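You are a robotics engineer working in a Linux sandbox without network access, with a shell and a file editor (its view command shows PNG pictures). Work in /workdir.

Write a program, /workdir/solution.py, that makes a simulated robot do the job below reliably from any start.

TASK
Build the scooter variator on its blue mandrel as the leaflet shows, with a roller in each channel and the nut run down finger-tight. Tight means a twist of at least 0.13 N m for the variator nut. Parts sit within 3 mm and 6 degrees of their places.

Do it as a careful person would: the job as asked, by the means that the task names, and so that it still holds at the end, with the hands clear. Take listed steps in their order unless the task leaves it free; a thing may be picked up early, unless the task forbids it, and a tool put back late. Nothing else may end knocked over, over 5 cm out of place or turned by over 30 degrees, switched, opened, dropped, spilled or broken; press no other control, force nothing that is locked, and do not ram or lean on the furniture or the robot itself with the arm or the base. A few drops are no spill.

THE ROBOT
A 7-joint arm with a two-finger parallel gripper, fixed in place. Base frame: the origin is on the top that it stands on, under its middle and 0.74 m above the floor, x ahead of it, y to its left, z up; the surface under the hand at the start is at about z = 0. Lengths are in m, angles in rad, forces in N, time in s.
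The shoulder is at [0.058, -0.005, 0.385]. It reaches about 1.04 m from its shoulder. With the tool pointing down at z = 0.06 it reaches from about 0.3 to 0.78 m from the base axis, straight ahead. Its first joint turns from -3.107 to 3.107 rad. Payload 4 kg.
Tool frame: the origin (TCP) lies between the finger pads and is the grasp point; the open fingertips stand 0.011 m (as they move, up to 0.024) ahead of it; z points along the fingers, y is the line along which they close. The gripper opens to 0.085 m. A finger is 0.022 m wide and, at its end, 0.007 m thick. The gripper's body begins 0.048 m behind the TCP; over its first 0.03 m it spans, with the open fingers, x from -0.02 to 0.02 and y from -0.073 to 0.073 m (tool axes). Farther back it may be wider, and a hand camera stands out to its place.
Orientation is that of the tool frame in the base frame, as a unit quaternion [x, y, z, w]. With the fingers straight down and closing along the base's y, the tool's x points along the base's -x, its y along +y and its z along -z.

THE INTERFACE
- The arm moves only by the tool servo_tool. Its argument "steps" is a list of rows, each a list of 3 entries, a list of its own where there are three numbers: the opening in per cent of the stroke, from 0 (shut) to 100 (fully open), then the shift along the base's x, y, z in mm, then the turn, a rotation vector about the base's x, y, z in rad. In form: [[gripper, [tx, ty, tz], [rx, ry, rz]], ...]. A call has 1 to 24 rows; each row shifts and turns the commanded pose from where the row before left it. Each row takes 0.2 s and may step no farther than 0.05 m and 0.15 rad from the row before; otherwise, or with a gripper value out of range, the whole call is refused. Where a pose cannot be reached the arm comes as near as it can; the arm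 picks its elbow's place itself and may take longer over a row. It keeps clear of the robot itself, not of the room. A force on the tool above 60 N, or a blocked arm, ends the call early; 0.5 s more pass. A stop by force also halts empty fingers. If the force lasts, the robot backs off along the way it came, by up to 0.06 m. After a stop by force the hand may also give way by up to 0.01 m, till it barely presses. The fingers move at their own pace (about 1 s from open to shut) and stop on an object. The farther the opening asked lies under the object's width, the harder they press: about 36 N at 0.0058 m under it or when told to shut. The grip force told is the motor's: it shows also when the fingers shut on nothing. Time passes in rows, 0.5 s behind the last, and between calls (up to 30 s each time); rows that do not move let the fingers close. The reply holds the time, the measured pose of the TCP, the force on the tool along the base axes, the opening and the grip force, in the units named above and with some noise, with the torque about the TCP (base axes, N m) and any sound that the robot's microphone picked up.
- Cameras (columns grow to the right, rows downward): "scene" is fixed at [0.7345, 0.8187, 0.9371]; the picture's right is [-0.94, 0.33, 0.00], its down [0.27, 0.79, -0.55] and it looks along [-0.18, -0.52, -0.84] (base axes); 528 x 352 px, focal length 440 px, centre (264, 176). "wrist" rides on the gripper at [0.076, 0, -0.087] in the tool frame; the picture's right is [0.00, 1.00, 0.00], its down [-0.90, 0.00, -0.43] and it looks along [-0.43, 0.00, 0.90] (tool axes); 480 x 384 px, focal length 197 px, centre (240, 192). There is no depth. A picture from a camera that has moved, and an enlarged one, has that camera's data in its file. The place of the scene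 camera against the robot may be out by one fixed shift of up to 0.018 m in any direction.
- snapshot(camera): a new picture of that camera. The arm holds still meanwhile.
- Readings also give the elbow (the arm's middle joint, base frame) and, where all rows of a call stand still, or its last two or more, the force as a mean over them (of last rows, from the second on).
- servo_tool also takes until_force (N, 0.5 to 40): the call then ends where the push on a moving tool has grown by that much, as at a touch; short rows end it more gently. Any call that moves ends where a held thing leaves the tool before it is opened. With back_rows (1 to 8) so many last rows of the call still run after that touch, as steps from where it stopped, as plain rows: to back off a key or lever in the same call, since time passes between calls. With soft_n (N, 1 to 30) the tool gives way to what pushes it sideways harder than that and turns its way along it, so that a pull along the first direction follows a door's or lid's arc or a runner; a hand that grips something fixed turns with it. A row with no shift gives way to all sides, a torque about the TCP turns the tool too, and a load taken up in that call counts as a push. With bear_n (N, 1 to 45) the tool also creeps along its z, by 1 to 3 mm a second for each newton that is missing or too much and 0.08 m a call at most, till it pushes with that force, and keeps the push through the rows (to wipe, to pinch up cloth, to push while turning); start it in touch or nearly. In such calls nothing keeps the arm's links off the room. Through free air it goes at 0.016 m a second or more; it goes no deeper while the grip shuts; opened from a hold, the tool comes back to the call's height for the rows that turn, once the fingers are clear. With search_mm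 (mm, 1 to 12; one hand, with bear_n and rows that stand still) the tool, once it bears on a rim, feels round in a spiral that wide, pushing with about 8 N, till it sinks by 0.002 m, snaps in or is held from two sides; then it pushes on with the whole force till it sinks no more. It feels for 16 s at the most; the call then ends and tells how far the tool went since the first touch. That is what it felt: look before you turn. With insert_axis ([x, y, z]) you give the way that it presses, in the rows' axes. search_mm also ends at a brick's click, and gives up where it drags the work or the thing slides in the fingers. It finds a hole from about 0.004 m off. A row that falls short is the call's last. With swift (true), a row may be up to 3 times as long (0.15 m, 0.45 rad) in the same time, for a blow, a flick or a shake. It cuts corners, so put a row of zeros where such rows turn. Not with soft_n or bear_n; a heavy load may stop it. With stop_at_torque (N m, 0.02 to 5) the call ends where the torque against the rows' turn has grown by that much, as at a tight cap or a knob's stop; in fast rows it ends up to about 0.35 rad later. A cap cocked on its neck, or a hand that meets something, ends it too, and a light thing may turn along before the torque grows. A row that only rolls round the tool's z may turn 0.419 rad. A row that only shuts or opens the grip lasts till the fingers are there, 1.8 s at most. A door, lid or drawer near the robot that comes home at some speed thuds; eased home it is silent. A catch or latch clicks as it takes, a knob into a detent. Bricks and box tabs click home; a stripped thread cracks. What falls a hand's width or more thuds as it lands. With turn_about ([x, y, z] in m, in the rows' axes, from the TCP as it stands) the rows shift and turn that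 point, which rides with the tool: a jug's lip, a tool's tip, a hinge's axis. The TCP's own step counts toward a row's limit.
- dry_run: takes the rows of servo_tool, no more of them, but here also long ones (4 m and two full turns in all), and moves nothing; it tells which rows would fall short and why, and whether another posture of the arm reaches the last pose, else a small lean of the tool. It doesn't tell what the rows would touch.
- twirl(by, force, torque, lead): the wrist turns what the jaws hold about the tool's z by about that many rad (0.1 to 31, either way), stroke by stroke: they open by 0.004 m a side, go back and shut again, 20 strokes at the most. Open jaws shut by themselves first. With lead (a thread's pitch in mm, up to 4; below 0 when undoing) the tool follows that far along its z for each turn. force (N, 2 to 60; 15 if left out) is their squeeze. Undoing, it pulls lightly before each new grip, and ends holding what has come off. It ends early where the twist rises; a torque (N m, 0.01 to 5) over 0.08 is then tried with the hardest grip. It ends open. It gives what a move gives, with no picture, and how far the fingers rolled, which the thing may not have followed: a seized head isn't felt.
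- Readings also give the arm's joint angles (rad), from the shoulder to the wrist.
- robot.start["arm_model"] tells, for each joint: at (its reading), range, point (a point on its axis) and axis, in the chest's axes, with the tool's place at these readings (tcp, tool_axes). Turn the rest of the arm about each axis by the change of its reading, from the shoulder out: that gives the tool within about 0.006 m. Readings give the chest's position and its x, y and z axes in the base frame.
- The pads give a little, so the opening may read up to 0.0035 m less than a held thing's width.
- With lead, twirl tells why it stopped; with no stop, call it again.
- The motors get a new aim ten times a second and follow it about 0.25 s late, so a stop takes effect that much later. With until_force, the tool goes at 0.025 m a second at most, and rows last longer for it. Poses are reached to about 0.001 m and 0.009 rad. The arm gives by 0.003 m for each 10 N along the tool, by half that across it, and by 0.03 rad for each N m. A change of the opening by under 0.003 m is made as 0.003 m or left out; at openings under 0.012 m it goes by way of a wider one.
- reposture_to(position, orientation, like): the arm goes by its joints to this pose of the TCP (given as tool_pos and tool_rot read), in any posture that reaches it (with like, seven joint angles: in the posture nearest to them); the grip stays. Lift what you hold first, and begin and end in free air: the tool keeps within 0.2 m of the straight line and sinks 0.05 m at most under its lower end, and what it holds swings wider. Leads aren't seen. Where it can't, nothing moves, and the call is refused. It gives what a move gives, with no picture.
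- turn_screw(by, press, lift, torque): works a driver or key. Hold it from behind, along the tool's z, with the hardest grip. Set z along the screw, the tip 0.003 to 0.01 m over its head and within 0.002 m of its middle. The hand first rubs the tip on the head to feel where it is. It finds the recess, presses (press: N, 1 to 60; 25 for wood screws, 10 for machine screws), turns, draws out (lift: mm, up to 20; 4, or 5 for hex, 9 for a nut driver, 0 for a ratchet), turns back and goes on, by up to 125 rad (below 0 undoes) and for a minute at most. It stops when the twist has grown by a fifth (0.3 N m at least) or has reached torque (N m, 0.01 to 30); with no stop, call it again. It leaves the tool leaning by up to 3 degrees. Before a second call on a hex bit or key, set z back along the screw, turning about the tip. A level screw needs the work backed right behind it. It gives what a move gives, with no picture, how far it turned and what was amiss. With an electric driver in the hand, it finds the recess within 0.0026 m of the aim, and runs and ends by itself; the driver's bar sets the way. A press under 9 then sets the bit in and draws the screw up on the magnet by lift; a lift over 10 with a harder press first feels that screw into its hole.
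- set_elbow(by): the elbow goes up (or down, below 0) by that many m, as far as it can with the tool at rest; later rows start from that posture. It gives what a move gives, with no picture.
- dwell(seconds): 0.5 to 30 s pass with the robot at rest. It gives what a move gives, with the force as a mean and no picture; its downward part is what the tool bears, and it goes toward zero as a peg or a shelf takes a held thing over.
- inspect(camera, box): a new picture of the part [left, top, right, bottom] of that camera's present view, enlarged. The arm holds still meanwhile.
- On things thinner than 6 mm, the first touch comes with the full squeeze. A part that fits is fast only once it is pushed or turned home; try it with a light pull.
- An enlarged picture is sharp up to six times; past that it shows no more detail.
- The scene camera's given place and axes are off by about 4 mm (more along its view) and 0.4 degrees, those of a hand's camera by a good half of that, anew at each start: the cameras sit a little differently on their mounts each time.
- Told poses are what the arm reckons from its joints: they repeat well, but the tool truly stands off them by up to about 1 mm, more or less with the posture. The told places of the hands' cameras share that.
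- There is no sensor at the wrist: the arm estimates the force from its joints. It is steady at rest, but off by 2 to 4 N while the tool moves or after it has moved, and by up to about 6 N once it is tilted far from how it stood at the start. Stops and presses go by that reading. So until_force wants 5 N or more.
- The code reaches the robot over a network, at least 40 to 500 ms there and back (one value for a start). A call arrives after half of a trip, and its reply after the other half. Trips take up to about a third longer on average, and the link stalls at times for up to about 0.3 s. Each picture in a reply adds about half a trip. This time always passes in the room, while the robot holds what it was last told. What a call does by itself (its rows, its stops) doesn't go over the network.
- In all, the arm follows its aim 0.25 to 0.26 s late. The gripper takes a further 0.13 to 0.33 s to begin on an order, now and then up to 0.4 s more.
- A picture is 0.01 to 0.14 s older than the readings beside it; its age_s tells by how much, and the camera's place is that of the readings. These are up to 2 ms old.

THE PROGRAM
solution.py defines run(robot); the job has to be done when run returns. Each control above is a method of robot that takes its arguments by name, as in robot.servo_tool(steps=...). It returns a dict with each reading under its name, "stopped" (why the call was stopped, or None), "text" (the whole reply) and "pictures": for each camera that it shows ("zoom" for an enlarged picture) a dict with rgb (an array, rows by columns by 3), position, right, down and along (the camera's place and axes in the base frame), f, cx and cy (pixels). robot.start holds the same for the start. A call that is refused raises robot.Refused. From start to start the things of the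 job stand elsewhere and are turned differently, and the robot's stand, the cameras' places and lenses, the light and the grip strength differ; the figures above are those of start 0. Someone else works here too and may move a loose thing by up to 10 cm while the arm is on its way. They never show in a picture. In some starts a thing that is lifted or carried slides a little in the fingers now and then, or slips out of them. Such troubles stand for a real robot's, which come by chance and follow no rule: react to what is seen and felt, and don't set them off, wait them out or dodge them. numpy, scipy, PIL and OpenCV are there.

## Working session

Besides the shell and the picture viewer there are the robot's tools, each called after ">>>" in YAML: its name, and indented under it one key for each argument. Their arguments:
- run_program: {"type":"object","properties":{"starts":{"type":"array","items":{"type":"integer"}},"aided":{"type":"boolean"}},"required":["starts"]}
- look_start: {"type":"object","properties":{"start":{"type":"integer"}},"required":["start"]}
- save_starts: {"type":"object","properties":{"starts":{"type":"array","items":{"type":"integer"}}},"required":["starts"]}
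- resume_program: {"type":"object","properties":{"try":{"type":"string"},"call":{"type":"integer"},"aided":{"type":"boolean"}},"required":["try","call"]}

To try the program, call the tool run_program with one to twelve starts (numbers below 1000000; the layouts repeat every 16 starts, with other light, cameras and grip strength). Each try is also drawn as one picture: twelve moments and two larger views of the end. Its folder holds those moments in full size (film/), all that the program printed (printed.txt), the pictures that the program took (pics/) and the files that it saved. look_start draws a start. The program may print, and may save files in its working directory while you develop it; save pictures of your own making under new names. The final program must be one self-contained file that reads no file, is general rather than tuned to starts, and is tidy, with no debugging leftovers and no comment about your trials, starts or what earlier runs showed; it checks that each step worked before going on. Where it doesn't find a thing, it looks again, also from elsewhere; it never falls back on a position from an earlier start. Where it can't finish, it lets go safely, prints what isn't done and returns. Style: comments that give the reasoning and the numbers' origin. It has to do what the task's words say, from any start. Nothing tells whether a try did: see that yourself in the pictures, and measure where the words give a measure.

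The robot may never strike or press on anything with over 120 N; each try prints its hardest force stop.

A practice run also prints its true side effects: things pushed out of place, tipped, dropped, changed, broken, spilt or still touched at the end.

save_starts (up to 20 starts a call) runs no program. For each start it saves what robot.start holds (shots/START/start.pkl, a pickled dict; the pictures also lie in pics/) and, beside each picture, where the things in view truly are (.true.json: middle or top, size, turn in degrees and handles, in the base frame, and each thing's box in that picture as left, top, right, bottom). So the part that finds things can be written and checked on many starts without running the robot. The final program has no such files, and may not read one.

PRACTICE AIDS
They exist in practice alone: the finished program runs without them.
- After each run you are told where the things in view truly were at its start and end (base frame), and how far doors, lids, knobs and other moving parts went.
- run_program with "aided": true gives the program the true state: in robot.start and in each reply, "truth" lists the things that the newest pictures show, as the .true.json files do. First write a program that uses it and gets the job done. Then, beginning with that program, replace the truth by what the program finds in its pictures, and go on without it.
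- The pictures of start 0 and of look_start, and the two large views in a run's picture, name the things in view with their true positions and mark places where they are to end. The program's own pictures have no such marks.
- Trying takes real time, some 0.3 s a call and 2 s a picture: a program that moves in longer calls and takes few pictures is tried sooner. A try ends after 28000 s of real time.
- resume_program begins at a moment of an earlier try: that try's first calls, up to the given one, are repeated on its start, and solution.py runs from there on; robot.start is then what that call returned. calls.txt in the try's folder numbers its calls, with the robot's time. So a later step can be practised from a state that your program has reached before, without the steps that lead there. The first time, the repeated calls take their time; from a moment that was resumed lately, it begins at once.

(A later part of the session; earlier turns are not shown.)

```bash
cd /workdir && wc -l src/*.py && cat src/10_head.py src/20_arm.py src/30_parts.py
```

```text
  112 src/10_head.py
  193 src/20_arm.py
  203 src/30_parts.py
  302 src/40_vision.py
  224 src/50_bench.py
  111 src/60_grips.py
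  368 src/70_job.py
  328 src/80_job.py
 1841 total
"""Builds the scooter variator on its mandrel, in the order of the leaflet.

The hand camera maps the bench and is calibrated on the mandrel. Each part is then found by
fitting its edges in close-ups, gripped, measured again in the fingers, lowered under a force
guard and checked in its place. A part that was moved, slid or fell is looked for and taken again.

Lengths are in m and angles in rad; part drawings are in mm. A part's frame has its origin in
the middle of its underside. The sizes were measured in enlarged pictures from several sides.
"""
import itertools
from contextlib import suppress
from functools import cache, cached_property

import cv2
import numpy as np
from scipy import ndimage
from scipy.optimize import least_squares
from scipy.spatial.transform import Rotation

MM = 1e-3
DEG = np.pi / 180
UP = np.array([0.0, 0.0, 1.0])


class Setback(Exception):
    """A step did not work out; the part is looked for and the step is tried again."""


class GiveUp(Exception):
    """The job can't be finished."""


# ---------------------------------------------------------------------------------------------
# Geometry
# ---------------------------------------------------------------------------------------------

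def wrap(angle, period=2 * np.pi):
    return (angle + period / 2) % period - period / 2


def heading(angle):
    return np.array([np.cos(angle), np.sin(angle), 0.0])


def bearing(vector):
    return float(np.arctan2(vector[1], vector[0]))


def unit(vectors):
    return vectors / np.maximum(np.linalg.norm(vectors, axis=-1, keepdims=True), 1e-12)


def turn(rotvec):
    return Rotation.from_rotvec(rotvec).as_matrix()


def flat_distance(a, b):
    return float(np.hypot(a[0] - b[0], a[1] - b[1]))


class Pose:
    """A rigid placement: position p and rotation R."""

    def __init__(self, p, R=np.eye(3)):
        self.p, self.R = np.array(p, float), np.array(R, float)

    def __matmul__(self, other):
        return Pose(self.p + self.R @ other.p, self.R @ other.R)

    def inverse(self):
        return Pose(-self.R.T @ self.p, self.R.T)

    def apply(self, points):
        return np.asarray(points) @ self.R.T + self.p

    def local(self, points):
        return (np.asarray(points) - self.p) @ self.R

    def shifted(self, shift):
        return Pose(self.p + shift, self.R)

    def turned(self, rotvec, about):
        R = turn(rotvec)
        return Pose(about + R @ (self.p - about), R @ self.R)

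    @property
    def yaw(self):
        return bearing(self.R[:, 0])

    @property
    def lean(self):
        """The angle between the frame's z and the vertical."""
        return float(np.arccos(np.clip(self.R[2, 2], -1, 1)))


def upright(p, yaw=0.0):
    return Pose(p, turn(yaw * UP))


def tool_axes(yaw, tilt=0.0):
    """Fingers down and closing level, the camera's side toward yaw. Tilt swings the fingertips
    toward that side, which brings the camera over them."""
    side = heading(yaw)
    return np.column_stack([side * np.cos(tilt) + UP * np.sin(tilt), np.cross(side, UP),
                            side * np.sin(tilt) - UP * np.cos(tilt)])


def tool_angles(R):
    """The yaw and tilt that tool_axes takes."""
    side = np.cross(UP, R[:, 1])
    return bearing(side), float(np.arctan2(R[:, 2] @ side, -R[2, 2]))


# ---------------------------------------------------------------------------------------------
# The hand and the arm
# ---------------------------------------------------------------------------------------------

STROKE = 0.085
CAMERA_AT = np.array([0.076, 0.0, -0.087])   # tool frame, from the data sheet
CAMERA_DIP = np.arctan2(0.43, 0.90)          # at this tilt the camera looks straight down
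PAD_HALF_WIDTH = 0.011
PALM_Z = -0.048


def tip_z(width):
    """How far the fingertips stand ahead of the TCP; felt by touching the bench."""
    return float(np.interp(width, [0, 0.025, 0.04, 0.051, 0.07, STROKE],
                           [0.0243, 0.0243, 0.0229, 0.021, 0.0165, 0.0112]))


def hand_boxes(width):
    """The hand as boxes (low corner, high corner) in the tool frame, from side views of it."""
    w, t = width / 2 / MM, tip_z(width) / MM
    elbow = np.interp(width, [0, STROKE], [60, 74])
    finger = [((-11, w, t - 38), (11, w + 7, t)),                  # pad
              ((-11, w + 5, t - 42), (11, w + 14, t - 9)),         # its holder
              ((-19.5, max(w - 3, 5), t - 58), (19.5, w + 24, t - 42)),
              ((-19.5, 9, -50), (19.5, (w + 24 + elbow) / 2, t - 58))]
    boxes = finger + [((lo[0], -hi[1], lo[2]), (hi[0], -lo[1], hi[2])) for lo, hi in finger]
    boxes += [((-20, -elbow, -100), (20, elbow, PALM_Z / MM)),     # palm and linkage
              ((-39, -42, -145), (39, 42, -78)),                   # motor housing
              ((-54, -20, -129), (-30, 20, -88)),                  # box opposite the camera
              ((38, -20, -126), (104, 20, -90)),                   # camera and bracket
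              ((0, -48, -182), (89, 48, -148)),                    # the wrist's own sensor head
              ((-46, -46, -330), (46, 46, -140))]                  # wrist
    return np.array(boxes, float) * MM


def hand_points(width):
    """Points on the hand's skin for clearance checks, closest together on the fingers."""
    return skin(round(width, 3))


@cache
def skin(width):
    points = []
    for lo, hi in hand_boxes(width):
        spacing = 0.004 if hi[2] > -0.005 else 0.009 if hi[2] > -0.06 else 0.015
        axes = [np.linspace(a, b, int(np.ceil((b - a) / spacing)) + 1) for a, b in zip(lo, hi)]
        grid = np.stack(np.meshgrid(*axes), -1).reshape(-1, 3)
        points.append(grid[(np.isclose(grid, lo) | np.isclose(grid, hi)).any(1)])
    return np.vstack(points)


class Arm:
    """Moves the tool and keeps the newest readings."""

    def __init__(self, robot):
        self.robot, self.reading = robot, robot.start
        # Rows are steps of the commanded pose, which the measured one only trails.
        self.aim, self.opening = self.tool, 100.0
        self.model, chest = robot.start["arm_model"], robot.start["chest position"]
        self.pivots, self.limits = np.add(self.model["point"], chest), np.array(self.model["range"])
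        self.first_tool = Pose(np.add(self.model["tcp"], chest),
                               np.transpose(self.model["tool_axes"]))
        self.shoulder = np.array([*self.pivots[0, :2], self.pivots[1, 2]])
        self.upper_arm, self.forearm, self.hand_length = np.linalg.norm(
            np.diff([*self.pivots[1::2], self.first_tool.p], axis=0), axis=1)

    def call(self, control, **arguments):
        reply = getattr(self.robot, control)(**arguments)
        if "tool_pos" in reply:
            self.reading = reply
        if reply.get("stopped") or control == "twirl":
            self.aim = self.tool
        return reply

    @property
    def tool(self):
        return Pose(self.reading["tool_pos"],
                    Rotation.from_quat(self.reading["tool_rot"]).as_matrix())

    @property
    def joints(self):
        return np.array(self.reading["joint angles"])

    @property
    def width(self):
        return self.reading["width"]

    def polar(self, point):
        """Distance and bearing from the first joint's axis."""
        return flat_distance(point, self.shoulder), bearing(np.asarray(point) - self.shoulder)

    def at_polar(self, radius, azimuth, z):
        return np.array([*(self.shoulder + radius * heading(azimuth))[:2], z])

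    def posture(self, tool):
        """Joint angles with the elbow up, or None where the pose is too near a joint's end."""
        wrist = tool.p - self.hand_length * tool.R[:, 2]
        radius, azimuth = self.polar(wrist)
        height, a, b = wrist[2] - self.shoulder[2], self.upper_arm, self.forearm
        cosine = (radius ** 2 + height ** 2 - a * a - b * b) / (2 * a * b)
        # The elbow keeps 0.3 rad from straight and 0.1 rad from its stop.
        if not np.cos(self.limits[3, 1] - 0.1) < cosine < np.cos(0.3):
            return None
        elbow = np.arccos(cosine)
        lift = np.arctan2(radius, height) - np.arctan2(b * np.sin(elbow), a + b * cosine)
        forearm = turn(azimuth * UP) @ turn([0, lift + elbow, 0])
        R = forearm.T @ tool.R
        roll = wrap(np.arctan2(R[1, 2], R[0, 2]), np.pi)
        R = turn(-roll * UP) @ R
        bend = np.arctan2(R[0, 2], R[2, 2])
        R = turn([0, -bend, 0]) @ R
        spin = wrap(np.pi - bearing(R[:, 0]))
        joints = np.array([azimuth, lift, 0.0, elbow, -roll, bend, spin])
        return joints if (np.abs(joints) < self.limits[:, 1] - 0.1).all() else None

    def overhead(self, pose, height):
        """The pose raised to that height and drawn in as far as the reach demands, or None."""
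        inward = -heading(self.polar(pose.p)[1])
        raised = (pose.shifted(UP * max(height - pose.p[2], 0) + inward * 0.01 * k) for k in range(9))
        return next((pose for pose in raised if self.posture(pose) is not None), None)

    def way_to(self, joints):
        """The poses that the tool passes while the joints turn evenly to these angles."""
        change = joints - self.joints
        count = int(np.abs(change / [0.05, 0.05, 0.05, 0.05, 0.12, 0.12, 0.12]).max()) + 1
        way = []
        for turns in self.joints - self.model["at"] + np.outer(np.arange(1, count + 1), change / count):
            way.append(self.first_tool)
            for angle, axis, pivot in list(zip(turns, self.model["axis"], self.pivots))[::-1]:
                way[-1] = way[-1].turned(np.multiply(axis, angle), pivot)
        return way

    def rows(self, poses):
        return [[self.opening, ((pose.p - last.p) / MM).tolist(),
                 Rotation.from_matrix(pose.R @ last.R.T).as_rotvec().tolist()]
                for last, pose in zip([self.aim, *poses], poses)]

    def reaches(self, tool):
        """Asks the robot, which also knows its own stand."""
        verdict = self.call("dry_run", steps=self.rows([tool])).get("would fall short")
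        return not verdict or "another posture" in verdict

    def move(self, *goals, step=0.03, **options):
        """Goes straight from goal to goal. Returns why it stopped early, or None."""
        poses = []
        for start, goal in zip([self.aim, *goals], goals):
            shift, rotvec = goal.p - start.p, Rotation.from_matrix(goal.R @ start.R.T).as_rotvec()
            count = int(max(np.linalg.norm(shift) / step, np.linalg.norm(rotvec) / 0.14)) + 1
            poses += [Pose(start.p + shift * k / count, turn(rotvec * k / count) @ start.R)
                      for k in range(1, count + 1)]
        rows = self.rows(poses)
        for first in range(0, len(rows), 24):
            stopped = self.call("servo_tool", steps=rows[first:first + 24], **options)["stopped"]
            if stopped:
                return stopped
        return self.settle(goals[-1])

    def settle(self, goal):
        """At full stretch the arm may still trail by 7 mm when it replies."""
        miss = self.tool.inverse() @ goal
        near = np.linalg.norm(miss.p) < 0.01 and Rotation.from_matrix(miss.R).magnitude() < 3 * DEG
        self.aim = goal if near else self.tool
        return None if near else "the arm fell short of its aim"

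    def swing(self, tool):
        """Goes to the pose by the joints, which also puts the elbow back on top: rows let it
        stray. Returns why it stopped early, or None."""
        joints = self.posture(tool)
        try:
            reply = self.call("reposture_to", position=tool.p.tolist(), like=joints.tolist(),
                              orientation=Rotation.from_matrix(tool.R).as_quat().tolist())
            return reply["stopped"] or self.settle(tool)
        except self.robot.Refused:
            log('  REFUSED', self.joints, joints)  # dbg
            if abs(self.joints[4]) > np.pi / 2:
                self.unwind()
            return self.move(*self.way_to(joints)[:-1], tool, step=0.045)

    def unwind(self):
        """Rows that pass near the wrist's singular pose can leave the wrist turned over. High
        over the bench, the forearm's roll is taken out with the wrist half bent."""
        azimuth = self.polar(self.tool.p)[1]
        home = Pose(self.at_polar(0.42, azimuth, 0.4), tool_axes(azimuth))
        self.move(Pose(home.p, self.tool.R @ turn(UP * self.joints[6] / 2)))
        self.call("set_elbow", by=0.4)
        joints = self.posture(home)
        self.move(*self.way_to(np.r_[joints[:5], 0.6 * np.sign(self.joints[5]), 0]), step=0.045)
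        self.move(*self.way_to(joints), step=0.045)

    def set_width(self, width):
        self.opening = float(np.clip(100 * width / STROKE, 0, 100))
        self.call("servo_tool", steps=[[self.opening, [0, 0, 0], [0, 0, 0]]])

# ---------------------------------------------------------------------------------------------
# Drawings of the parts (mm)
# ---------------------------------------------------------------------------------------------

def circle(radius, z, centre=(0, 0)):
    angles = np.linspace(0, 2 * np.pi, 97)
    return np.column_stack([centre[0] + radius * np.cos(angles),
                            centre[1] + radius * np.sin(angles), np.full(97, z)])


def loop(corners, z):
    return np.array([(x, y, z) for x, y in [*corners, corners[0]]], float)


def around(lines, count):
    """The lines, repeated so many times round the z axis."""
    return [np.asarray(line, float) @ turn(UP * 2 * np.pi * k / count).T
            for k in range(count) for line in lines]


def box_corners(low, high):
    return np.array(list(itertools.product(*zip(low, high))))


def uprights(corners, low, high):
    return [[(x, y, low), (x, y, high)] for x, y in corners]


class Part:
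    """A part's edges, to fit to pictures, and its solids, to tell what hides them.

    rings: (inner radius, outer radius below, outer radius above, z below, z above)
    boxes: (low corner, high corner, yaw)
    walls: (radius, z below, z above) of cylinders, whose outline depends on the view
    period: the turn after which the part looks the same; 0 if it is round
    """

    def __init__(self, name, radius, height, edges, rings=(), boxes=(), walls=(), period=0.0):
        self.name, self.period = name, period
        self.radius, self.height = radius * MM, height * MM
        self.middle = UP * self.height / 2
        self.rings, self.walls = np.array(rings, float) * MM, np.array(walls, float) * MM
        self.boxes = [(np.array(lo) * MM, np.array(hi) * MM, turn(UP * yaw))
                      for lo, hi, yaw in boxes]
        self.spacing = 0.5 + radius / 40
        samples = [self.sample(np.asarray(line, float)) for line in edges]
        self.points, self.tangents = (np.vstack(column) for column in zip(*samples))
        self.corners = np.vstack(
            [circle(r, z) for _, below, above, low, high in self.rings
             for r, z in ((below, low), (above, high))]
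            + [box_corners(low, high) @ R.T for low, high, R in self.boxes])

    def sample(self, line):
        steps = np.diff(line, axis=0)
        along = np.r_[0, np.cumsum(np.linalg.norm(steps, axis=1))]
        count = max(int(along[-1] / self.spacing), 1)
        at = (np.arange(count) + 0.5) * along[-1] / count
        points = np.column_stack([np.interp(at, along, line[:, k]) for k in range(3)])
        return points * MM, unit(steps[np.searchsorted(along, at) - 1])

    def outline(self, eye):
        """All edge points and tangents, with the walls' outlines as seen from eye."""
        pieces = [(self.points, self.tangents)]
        for radius, low, high in self.walls:
            distance = np.hypot(eye[0], eye[1])
            if distance > 1.5 * radius:
                for side in (-1, 1):
                    foot = radius * heading(bearing(eye) + side * np.arccos(radius / distance))
                    pieces.append(self.sample(np.array([foot + low * UP, foot + high * UP]) / MM))
        return (np.vstack(column) for column in zip(*pieces))

    def distance(self, points):
        """About how far the points lie outside the part; below 0 inside it."""
        nearest = np.full(points.shape[:-1], np.inf)
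        radius, z = np.hypot(points[..., 0], points[..., 1]), points[..., 2]
        for inner, below, above, low, high in self.rings:
            gap = np.maximum(radius - np.interp(z, [low, high], [below, above]),
                             np.maximum(low - z, z - high))
            nearest = np.minimum(nearest, np.maximum(gap, inner - radius) if inner else gap)
        for low, high, R in self.boxes:
            local = points @ R
            nearest = np.minimum(nearest, np.maximum(low - local, local - high).max(-1))
        return nearest

    def stance(self, R):
        """The part lying on the bench in that attitude, its middle over the origin."""
        middle = R @ self.middle
        return Pose([-middle[0], -middle[1], -(self.corners @ R[2]).min()], R)


def cylinder(radius, top, bottom=-0.1):
    """A plain stand-in for something that the hand has to keep clear of (sizes in m)."""
    r, h = radius / MM, top / MM
    return Part("obstacle", r, h, [[(0, 0, 0), (0, 0, h)]], [(0, r, r, bottom / MM, h)])


def ring_part(name, bore, radius, height, chamfer=0.0):
    edges = [circle(r, z) for r in (bore, radius - chamfer) for z in (0, height)]
    if chamfer:
        edges += [circle(radius, chamfer), circle(radius, height - chamfer)]
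    rings = [(bore, radius, radius, chamfer, height - chamfer),
             (bore, radius - chamfer, radius - chamfer, 0, height)]
    return Part(name, radius, height, edges, rings, walls=[(radius, chamfer, height - chamfer)])


def make_mandrel():
    plate = [(-61.3, -44.3), (61.3, -44.3), (61.3, 44.3), (-61.3, 44.3)]
    screws = [circle(4.3, 11.3, (x, y)) for x in (-52.3, 52.3) for y in (-35.1, 35.1)]
    edges = [loop(plate, 9), circle(18.1, 24), circle(17.8, 8.8), circle(5.2, 147), *screws]
    rings = [(0, 17.8, 18.1, 8, 24), (0, 7.9, 7.9, 23, 122.5), (0, 7.9, 6, 122.5, 126),
             (0, 6, 6, 126, 144), (0, 5.2, 5.2, 143, 147)]
    return Part("mandrel", 30, 147, edges, rings, [((-61.3, -44.3, 0), (61.3, 44.3, 8.8), 0)],
                [(7.9, 30, 122)], np.pi)


def make_dog():
    def tooth(z):
        return [r * heading(angle * DEG) + z * UP for r, angle in
                ((20.4, -15), (20.4, -10.7), (22.7, -6.7), (22.7, 6.7), (20.4, 10.7), (20.4, 15))]

    edges = [circle(8.4, 10), circle(8.4, 0), *around([tooth(10), tooth(0)], 12)]
    teeth = [((20, -2.7, 0), (22.5, 2.7, 10), k * 30 * DEG) for k in range(12)]
    return Part("starter dog", 22.7, 10, edges, [(8.4, 20.4, 20.4, 0, 10)], teeth, period=30 * DEG)


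def make_finned_face():
    edges = [circle(58.2, 10), circle(15.1, 31), circle(8.2, 31), circle(15.1, 21)]
    rings = [(8.2, 58.2, 58.2, 0, 10), (8.2, 58.2, 15.1, 10, 21), (8.2, 15.1, 15.1, 20, 31)]
    return Part("finned drive face", 58.2, 31, edges, rings)


def make_sliding_face():
    """The three posts stand at yaw 0, 120 and 240 degrees, the six channels at 30, 90 and on."""
    post = [(47.1, -2.55), (57.7, -2.55), (57.7, 2.55), (47.1, 2.55)]
    crown = [(48.35, -1.28), (57.7, -1.28), (57.7, 1.28), (48.35, 1.28)]
    ribs = [[(y, 19, 22), (y, 54, 22)] for y in (-10.32, -8.94, 8.94, 10.32)]
    edges = [circle(58.2, 26), circle(55.05, 26), *(circle(r, 32) for r in (12.2, 14, 18.1)),
             *around(ribs, 6), *around([*uprights(post, 26.5, 39), loop(crown, 42.1)], 3)]
    rings = [(12.2, 18.1, 18.1, 0, 32), (55.05, 58.2, 58.2, 10, 26), (12.2, 18, 58, 0, 10)]
    boxes = [((47.1, -2.55, 10), (57.7, 2.55, 40.5), k * 120 * DEG) for k in range(3)]
    boxes += [((17, y - 0.69, 10), (55, y + 0.69, 22), (30 + 60 * k) * DEG)
              for k in range(6) for y in (-9.63, 9.63)]
    return Part("sliding face", 58.2, 42, edges, rings, boxes, period=120 * DEG)


def make_ramp_plate():
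    """The three notches lie at yaw 0, 120 and 240 degrees."""
    rim = [54.2 * heading(angle * DEG) + 2.83 * UP for angle in np.linspace(6.8, 113.2, 40)]
    notch = [(x, y, 2.83) for x, y in ((53.8, -6.42), (41.8, -6.42), (41.8, 6.42), (53.8, 6.42))]
    edges = [circle(15.1, 17), circle(8.2, 17), circle(15.1, 7.1), *around([rim, notch], 3)]
    rings = [(8.2, 41.8, 41.8, 0, 2.8), (8.2, 38.15, 20, 2.8, 7), (8.2, 15.1, 15.1, 6, 17)]
    rim_solid = [((40, -14, 0), (52, 14, 2.8), (angle + k * 120) * DEG)
                 for k in range(3) for angle in (26, 48, 72, 94)]
    return Part("ramp plate", 54.2, 17, edges, rings, rim_solid, period=120 * DEG)


def make_guide():
    """The slot for the post opens toward +x. The head overhangs the foot on three sides."""
    slot = [(6.95, -2.95), (-0.45, -2.95), (-0.45, 2.95), (6.95, 2.95)]
    head = [(6.95, 9), (-7, 9), (-7, -9), (6.95, -9)]
    foot = [(6.95, 6.05), (-5, 6.05), (-5, -6.05), (6.95, -6.05)]
    sole = [(6.95, 5), (-3.9, 5), (-3.9, -5), (6.95, -5)]
    edges = [loop(head + slot, 16), loop(sole + slot, 0), loop([foot[0], *head, foot[3]], 7)[:-1],
             *uprights(head, 7, 16), *uprights(foot, 2.7, 7), *uprights(slot, 0, 16)]
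    boxes = [box for back, side, low, high in ((-7, 9, 7, 16), (-4.5, 5.6, 0, 8)) for box in (
        ((back, -side, low), (-0.45, side, high), 0), ((back, 2.95, low), (6.95, side, high), 0),
        ((back, -side, low), (6.95, -2.95, high), 0))]
    return Part("slide guide", 11.4, 16, edges, boxes=boxes, period=2 * np.pi)


def make_roller():
    edges = [circle(r, z) for r, end in ((10, 0.8), (9.2, 0), (6.5, 0)) for z in (end, 15 - end)]
    return Part("roller", 10, 15, edges, [(4, 10, 10, 0.8, 14.2), (4, 9.2, 9.2, 0, 15)],
                walls=[(10, 0.8, 14.2)])


def make_nut():
    """19 mm across its flats, which face yaw 0, 60 and on."""
    corners = [10.9 * heading((30 + 60 * k) * DEG)[:2] for k in range(6)]
    edges = [loop(corners, 13), loop(corners, 2.45), circle(6.38, 13), circle(6.38, 0),
             circle(13.05, 1.2), *uprights(corners, 3, 13)]
    rings = [(6.38, 13.05, 13.05, 0, 1.2), (6.38, 13.05, 9.4, 1.2, 2.4), (6.38, 9.4, 9.4, 0, 13)]
    flats = [((6.38, -5.45, 0), (9.44, 5.45, 13), k * 60 * DEG) for k in range(6)]
    return Part("nut", 13.1, 13, edges, rings, flats, period=60 * DEG)


def make_rest():
    """The two rails that shim and washer lie on, for 30 mm to either side along x."""
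    edges = [[(-30, y, 14), (30, y, 14)] for y in (-9.5, -6, 6, 9.5)]
    edges += [[(-30, y, 4), (30, y, 4)] for y in (-20, 20)]
    boxes = [((-80, -9.5, 0), (80, 9.5, 13.9), 0), ((-80, -20, 0), (80, 20, 3.9), 0)]
    return Part("rest", 20, 14, edges, boxes=boxes, period=np.pi)


MANDREL, REST = make_mandrel(), make_rest()
DOG, FINNED, SLIDING, RAMP = make_dog(), make_finned_face(), make_sliding_face(), make_ramp_plate()
GUIDE, ROLLER, NUT = make_guide(), make_roller(), make_nut()
SHIM = ring_part("copper shim", 8.25, 15.1, 2)
BOSS = ring_part("drive boss", 8.2, 12, 35, chamfer=0.9)
COLLAR = ring_part("spacer collar", 8.25, 13, 12, chamfer=0.5)
WASHER = ring_part("washer", 6.3, 14.1, 2.5)
```

```bash
cd /workdir && cat src/70_job.py
```

```text
# ---------------------------------------------------------------------------------------------
# Getting about, looking, taking and putting down
# ---------------------------------------------------------------------------------------------

TRAVEL_HEIGHTS = (0.23, 0.31, 0.4)   # of the TCP: over the shaft, or if need be over a leaflet
HOVER = 0.045            # the last look at a part is taken from so far over the grip
TOUCH = 7.0              # N; the force estimate wanders by up to 4 N in a move
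DETOUR = 4.0             # the cost of setting a part down and taking it anew
SURE = 0.5               # the share of its edges that a part has to show
ON_BENCH = (0.01, 0.01, 0.0004, 0.004, 0.004, 0.3)      # spreads of a fit: x, y, z and turns


class Hand:
    """The arm and its camera, with what is known of the bench."""

    def __init__(self, robot):
        self.arm = Arm(robot)
        self.eye, self.bench = Eye(self.arm), Bench()
        self.mandrel = None
        self.built = []          # (part, pose) of all that sits on the mandrel
        self.held = None         # a Fit in the tool frame
        self.grip = None
        self.balked = []         # tool poses of grips that came to nothing

    def pose_of(self, part):
        return next((pose for other, pose in self.built if other is part), None)

    def outward(self, point):
        """The level direction from the shaft to a point at or under the rim of what is built
        on it; None for any other point."""
        near = self.pose_of(FINNED) and flat_distance(point, self.mandrel.p) < FINNED.radius + 0.024
        return heading(bearing(point - self.mandrel.p)) if near else None

    def fixed(self):
        return [(MANDREL, self.mandrel), *self.built] if self.mandrel else []

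    def bodies(self):
        """The mandrel and what is built on it, as convex bodies with 3 mm to spare."""
        if not self.mandrel:
            return []
        plate = self.mandrel.apply(box_corners((-0.064, -0.047, 0), (0.064, 0.047, 0.012)))
        stack = [pose.apply(drum(np.zeros(3), part.radius + 0.003, part.height))
                 for part, pose in self.built]
        return [plate, drum(self.mandrel.p, 0.011, 0.15), *stack]

    def obstacles(self, spare=None):
        """What the hand has to clear on its way down to the bench, but for the part spared."""
        things = [(MANDREL, self.mandrel)] if self.mandrel else []
        under = spare and self.outward(spare.middle) is not None
        things += [(cylinder(part.radius, pose.p[2] + part.height, pose.p[2] if under else -0.1),
                    upright(pose.p * [1, 1, 0]))
                   for part, pose in self.built if part not in (ROLLER, GUIDE)]
        for sighting in self.bench.sightings:
            if not spare or flat_distance(sighting.p, spare.middle) > spare.part.radius + 0.004:
                radius = sighting.kind.radius + (0.002 if sighting.kind is ROLLER else 0)
                things.append((cylinder(radius, sighting.height), upright(sighting.p * [1, 1, 0])))
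        return things

    def crowding(self, tool, width, things):
        """0 where the hand has ample room, more where it has less, infinite where it would touch."""
        points = tool.apply(hand_points(width))
        if points[:, 2].min() < 0 or self.arm.posture(tool) is None:
            return np.inf
        gap, cost = 1.0, 0.0
        if self.bench.gaps:
            gap = self.bench.gap(points) - 0.002
            if gap <= 0:
                gap, cost = self.bench.gap(points, leaning=True) - 0.002, 3.0
        for part, pose in things:
            near = points[points[:, 2] < pose.p[2] + part.height + 0.012]
            if gap > 0 and len(near) and flat_distance(tool.p, pose.p) < 0.4:
                gap = min(gap, part.distance(pose.local(near)).min() - 0.0005)
        return cost + 2 * max(1 - gap / 0.012, 0) ** 2 if gap > 0 else np.inf

    def awkwardness(self, tool):
        """A small cost for postures far from the plain one."""
        yaw, tilt = tool_angles(tool.R)
        return 0.3 * (wrap(yaw - self.arm.polar(tool.p)[1]) / np.pi) ** 2

    def within_reach(self, tool):
        above = self.arm.overhead(tool, TRAVEL_HEIGHTS[0])
        return bool(above) and self.arm.posture(tool) is not None and self.arm.reaches(tool)

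    def aloft(self, tool):
        """Whether the hand and what it holds are over the shaft and clear of the leaflets."""
        points = tool.apply(hand_points(self.arm.width))
        if self.held:
            points = np.vstack([points, (tool @ self.held.pose).apply(self.held.part.corners)])
        return (points[:, 2].min() > MANDREL.height + 0.015
                and (not self.bench.gaps or self.bench.gap(points, leaning=True) > 0.01))

    def travel(self, goal):
        """Straight up, across by the joints and straight down to the goal."""
        above = None
        for height in TRAVEL_HEIGHTS:
            above = self.arm.overhead(goal, height) or above
            if not above:
                raise Setback("the place is out of reach")
            self.rise(height)
            if all(map(self.aloft, self.arm.way_to(self.arm.posture(above)))):
                break
        self.arrive(self.arm.swing(above), above)
        if np.linalg.norm(above.p - goal.p) > 0.001:
            self.go(goal)

    def rise(self, height, step=0.03):
        tool = self.arm.aim
        if tool.p[2] < height - 0.005:
            self.go(self.arm.overhead(tool, height) or tool.shifted(UP * (height - tool.p[2])),
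                    step=step)

    def go(self, goal, step=0.03):
        self.arrive(self.arm.move(goal, step=step), goal)

    def arrive(self, stopped, goal):
        log('  go t', self.arm.reading['time'], 'miss', (self.arm.tool.p - goal.p) / MM, Rotation.from_matrix((self.arm.tool.inverse() @ goal).R).magnitude() / DEG, 'j', self.arm.joints, 'z', goal.p[2], stopped or '')  # dbg
        if self.held and not self.holding():
            raise Setback("it slipped out")
        if stopped:
            raise Setback(stopped)

    def lower(self, goal, force=TOUCH):
        """Moves gently toward the goal till something is touched. Returns the height left."""
        stopped = self.arm.move(goal, step=0.005, until_force=force)  # dbg
        log('  lower', (stopped or '')[:60], 'miss', (self.arm.tool.p - goal.p) / MM, self.arm.reading['ft_force'])  # dbg
        #: self.arm.move(goal, step=0.005, until_force=force)
        self.arrive(None, goal)
        return self.arm.tool.p[2] - goal.p[2]

    def holding(self):
        """The pads give by up to 3.5 mm; empty jaws go on shutting."""
        return self.arm.width > self.grip.width - 0.004

    def view(self, point, slant, distance, side=0.0):
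        """Brings the camera to see the point from that distance, about so far from the vertical,
        and if it can from that side (0 is the robot's)."""
        azimuth, things = self.arm.polar(point)[1], self.obstacles()
        options = []
        for swing, tilt, off in itertools.product(range(-135, 136, 45), range(-25, 46, 10), (0, 14, 28)):
            R = tool_axes(azimuth + swing * DEG, tilt * DEG)
            angle = (tilt + off) * DEG - CAMERA_DIP
            along = np.sin(angle) * heading(azimuth + swing * DEG) - np.cos(angle) * UP
            wanted = np.sin(slant) * heading(azimuth + side) - np.cos(slant) * UP
            cost = 5 * np.linalg.norm(along - wanted) + abs(swing) / 200 + abs(tilt - 10) / 100 + off / 100
            options.append((cost, Pose(point - distance * along - R @ CAMERA_AT, R)))
        for _, tool in sorted(options, key=lambda option: option[0]):
            if self.crowding(tool, self.arm.width, things) < 0.01 and self.within_reach(tool):
                return self.travel(tool)
        raise Setback("there is no room to look at it")

    def glance(self):
        picture = self.eye.wide()
        self.bench.sight(picture, self.bodies())
        return picture

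    def sweep(self, azimuth, spread, twist=0.0):
        """Takes overlapping pictures from 0.52 m up, in three arcs about the robot."""
        pictures = []
        for ring, (radius, tilt, step) in enumerate(((0.33, 0, 32), (0.47, 11, 22), (0.61, 24, 17))):
            count = int(spread * (1 - 0.2 * ring) / (step * DEG) + 0.5)
            for k in range(-count, count + 1)[::1 - 2 * (ring % 2)]:
                at = azimuth + k * step * DEG + twist / 3
                R = tool_axes(at + twist, tilt * DEG)
                tool = Pose(self.arm.at_polar(radius, at, 0.52) - R @ CAMERA_AT, R)
                if self.within_reach(tool):
                    with suppress(Setback):      # a picture from short of the aim will do as well
                        self.travel(tool)
                    pictures.append(self.glance())
        return pictures

    def look_round_mandrel(self):
        """What lies close to the stack is hidden by it from most sides."""
        for side in (0, 1.3, 2.6, -2.6, -1.3):
            with suppress(Setback):
                self.view(self.mandrel.p + 0.03 * UP, 25 * DEG, 0.36, side)
                self.glance()

    def measure(self, picture, part, near):
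        """Fits the part, lying in any of its ways, within 16 mm of a point."""
        fits = [Fit(part, upright(near))]
        for rank, stance in enumerate(stances(part)):
            seen_at = picture.on_plane(picture.project(near), stance.apply(part.middle)[2])
            start = stance.shifted(seen_at * [1, 1, 0])
            guesses = spun(part, start, None if abs(stance.R[2, 2]) > 0.7 else part.period or np.pi)
            for guess in search(picture, part, guesses, 0.016, self.fixed()):
                fit = refine([picture], part, guess, ON_BENCH, self.fixed())
                fit.worth -= 0.1 * abs(fit.worth) * (rank > 0)
                fits.append(fit)
        return best_fit(fits)

    def examine(self, part, sighting, side):
        """Looks closely at a sighting. Returns the part's fit and the picture if that is it."""
        slant, outward = 15 * DEG, self.outward(sighting.p)
        if outward is not None:
            slant, side = 30 * DEG, bearing(-outward) - self.arm.polar(sighting.p)[1] + wrap(side) / 4
        self.view(sighting.p, slant, 0.33, side)
        self.glance()
        if sighting not in self.bench.sightings:
            return None
        picture = self.eye.close(sighting.p, part.radius + 0.03)
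        fit = self.measure(picture, part, sighting.p)
        rivals = [self.measure(picture, other, sighting.p) for other in LOOKS if other is not part
                  and misfit(other, sighting.features) < misfit(part, sighting.features) + 8]
        dbg('find', picture, fit, self.fixed(), fit.worth / part.spacing / len(part.points), [(r.part.name, round(float(r.share), 2)) for r in rivals])  # dbg
        # A few edges that peep out from behind the stack prove nothing.
        enough = fit.worth > 0.06 * part.spacing * len(part.points)
        return (fit, picture) if enough and fit.share > SURE and best_fit([fit, *rivals]) is fit else None

    def find(self, part):
        """Returns the part's sighting, its fit and the picture that this came from."""
        for round_ in range(4):
            tried = []
            while len(tried) < 6:
                sighting = next((s for s in self.bench.candidates(part) if s not in tried), None)
                if not sighting:
                    break
                tried.append(sighting)
                with suppress(Setback):
                    found = self.examine(part, sighting, 2.0 * (round_ + sighting.setbacks))
                    if found:
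                        self.bench.claim(found[0])
                        return sighting, *found
                sighting.setbacks += 1
            self.look_round_mandrel()
            self.sweep(self.arm.polar(self.mandrel.p)[1], (55 + 15 * round_) * DEG, (-1) ** round_ * 0.5)
        raise GiveUp(f"no {part.name} was found")

    def choose_grip(self, fit, things, further):
        """The best grip that has room. further gives the cost of building the part in from a
        grip; where that can't be done, the grip only serves to set the part down elsewhere."""
        outward, rated = self.outward(fit.middle), []
        # From under the stack's rim the way leads out sideways.
        way_out = HOVER * UP if outward is None else 0.04 * outward + 0.03 * UP
        for grip in sorted(grips(fit), key=self.plain_cost):
            cost, grip.way_out = self.plain_cost(grip), way_out
            if len(rated) >= 6 and cost > rated[5][0]:
                break
            if self.crowding(grip.tool, grip.width, things) == np.inf:
                continue
            way = [grip.tool.shifted(way_out * k / 4) for k in range(1 if outward is None else 5)]
            crowding, grip.opening = min(
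                (extra + max(self.crowding(tool, grip.width + play, things) for tool in way),
                 grip.width + play) for play, extra in ((0.012, 0), (0.006, 0.5)))
            if crowding == np.inf:
                continue
            if grip.turn_over is None:
                onward = further(grip)
                if onward == np.inf:
                    grip.turn_over, onward = 0.0, DETOUR
                cost += onward
            rated = sorted([*rated, (cost + crowding, grip)], key=lambda pair: pair[0])
        for cost, grip in rated:
            if self.within_reach(grip.tool):
                log('  grip', 'cost', cost, 'yaw/tilt', wrap(tool_angles(grip.tool.R)[0] - self.arm.polar(grip.tool.p)[1]) / DEG, tool_angles(grip.tool.R)[1] / DEG, 'open', grip.opening, 'turn', grip.turn_over, 'r', self.arm.polar(grip.tool.p)[0])  # dbg
                return grip
            self.balked.append(grip.tool)
        return None

    def plain_cost(self, grip):
        tilt = tool_angles(grip.tool.R)[1]
        cost = grip.cost + self.awkwardness(grip.tool)
        cost += 3 * sum(flat_distance(tool.p, grip.tool.p) < 0.015
                        and np.linalg.norm(tool.R - grip.tool.R) < 0.4 for tool in self.balked)
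        if grip.turn_over:
            return cost + abs(abs(tilt) - 45 * DEG)
        return cost + (tilt / (30 * DEG)) ** 2 + DETOUR * (grip.turn_over is not None)

    def take(self, fit, grip):
        """Looks again from just over the part, grips it and lifts it."""
        part = fit.part
        self.balked.append(grip.tool)        # till it has worked
        self.arm.set_width(grip.opening)
        self.travel(grip.tool.shifted(grip.way_out))
        near = self.eye.close(fit.middle, part.radius + 0.015)
        again = best_fit([refine([near], part, guess, ON_BENCH, self.fixed())
                          for guess in search(near, part, [fit.pose], 0.004, self.fixed(), keep=2)])
        dbg('hover', near, again, self.fixed(), again and (again.middle - fit.middle) / MM)  # dbg
        if not again or again.share < 0.7 * min(fit.share, 0.7):
            raise Setback("it isn't where it was")
        change = again.pose @ fit.pose.inverse()
        if part.period == 0 and abs(fit.pose.R[2, 2]) > 0.7:
            tool = grip.tool.shifted(again.middle - fit.middle)
        else:
            tool = grip.tool.turned(change.yaw * UP, fit.middle).shifted(again.middle - fit.middle)
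        self.go(tool.shifted(0.6 * grip.way_out))
        # The tips advance as they close; 0.7 mm more lets them just brush what lies below.
        if self.lower(tool.shifted(-0.0007 * UP)) > 0.002:
            raise Setback("the fingers met something")
        self.grip = grip
        self.arm.set_width(0.0)
        log('  closed', self.arm.width / MM, 'for', grip.width / MM, self.arm.reading['grip_force'])  # dbg
        if not self.holding() or self.arm.width > grip.width + 0.0015:
            raise Setback("the fingers didn't close on it")
        self.balked.pop()
        self.bench.forget(again.middle, part.radius + 0.004)
        pose = self.arm.tool.inverse() @ righted(part, again.pose)
        self.held = Fit(part, pose.shifted([0, -pose.apply(part.middle)[1], 0]))
        lifted = self.arm.aim.shifted(grip.way_out)
        self.go(self.arm.overhead(lifted, 0.0) or lifted, step=0.012)

    def look_in_hand(self):
        """Measures how the part sits between the fingers, where it may have slid or swung."""
        part, tool = self.held.part, self.arm.tool
        expected = tool @ self.held.pose
        middle, across = expected.apply(part.middle), tool.R[:, 1]
        picture = self.eye.close(middle, part.radius + 0.01)
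        slid = [expected.shifted(-UP * depth * MM) for depth in range(-4, 15)]
        guesses = [expected, *search(picture, part, slid, 0.0008, self.fixed()),
                   *search(picture, part, [expected], 0.006, self.fixed(), keep=2)]
        fits = [refine([picture], part, guess, (0.003, 0.003, 0.002, 0.05, 0.05, 0.05), self.fixed())
                for guess in guesses]
        # Whatever else it does, it stays midway between the jaws.
        fit = best_fit([fit for fit in fits if abs((fit.middle - tool.p) @ across) < 0.0014])
        if not fit or fit.share < 0.35:
            dbg('hand', picture, best_fit(fits), self.fixed(), 'FAILED')  # dbg
            raise Setback("it can't be made out in the fingers")
        # One picture tells distance only by size, good to 0.15 mm of the radius. So along the
        # line of sight, what was known before counts too; the height only if it hasn't slid.
        sight, moved = fit.middle - picture.camera.p, fit.middle - middle
        has_slid = abs(np.cross(unit(sight), moved) @ across) > 0.0012
        pull = sight / np.array([0.0007, 0.0007, 0.005 if has_slid else 0.0003]) ** 2
        pose = fit.pose.shifted(-sight * (pull @ moved) / (pull @ sight + (part.radius / 0.00015) ** 2))
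        change = picture.tool.inverse() @ pose
        dbg('hand', picture, fit, self.fixed(), (change.apply(part.middle) - self.held.middle) / MM, Rotation.from_matrix(change.R @ self.held.pose.R.T).as_rotvec() / DEG, 'SLID' * bool(has_slid))  # dbg
        self.held = Fit(part, change)
        return picture

    def let_go(self):
        self.arm.set_width(self.grip.width + 0.004)
        self.held = None

    def clear_places(self, tilt):
        """Tool poses of that tilt for setting the held part on the bench, the roomiest first."""
        part, held, things, spots = self.held.part, self.held.pose, self.obstacles(), []
        azimuth = self.arm.polar(self.mandrel.p)[1]
        for radius, swing in itertools.product(np.arange(0.32, 0.66, 0.03), np.arange(-0.9, 0.9, 0.06)):
            spot = self.arm.at_polar(radius, azimuth + swing, 0.005)
            room = min(self.bench.gap(spot[None]), flat_distance(spot, self.mandrel.p) - 0.11,
                       *(other.distance(pose.local(spot[None]))[0] for other, pose in things))
            if room > part.radius + 0.01:
                spots.append((min(room - part.radius, 0.06) - 0.05 * abs(radius - 0.5), spot))
        for _, spot in sorted(spots, key=lambda option: -option[0]):
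            for swing in (0, np.pi / 2, -np.pi / 2):
                R = tool_axes(self.arm.polar(spot)[1] + swing, tilt)
                # Whichever is lower, the part or the fingertips, comes down on the bench.
                points = np.vstack([held.apply(part.corners), hand_points(self.grip.width)])
                tool = Pose([*(spot - R @ self.held.middle)[:2], -(points @ R[2]).min()], R)
                if (self.crowding(tool.shifted(0.001 * UP), self.grip.width + 0.005, things) < 1
                        and self.within_reach(tool)):
                    yield tool

    def put_aside(self):
        """Sets the held part down where there is room all round, turned over if its grip says
        so. Failing that, it goes back to where it came from."""
        part, tilt = self.held.part, tool_angles(self.grip.tool.R)[1] + (self.grip.turn_over or 0)
        tool, way_out = next(self.clear_places(tilt), None), HOVER * UP
        if not tool:
            tool, way_out = self.grip.tool, self.grip.way_out
            self.balked.append(tool)
        log('  aside', tool.p, tool_angles(tool.R)[1] / DEG)  # dbg
        self.travel(tool.shifted(way_out))
        self.lower(tool.shifted(-0.002 * UP))
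        self.bench.add(Sighting((self.arm.tool @ self.held.pose).apply(part.middle),
                                np.array(LOOKS[part][:4]), 1.0))
        self.let_go()
        self.go(tool.shifted(way_out), step=0.012)
```

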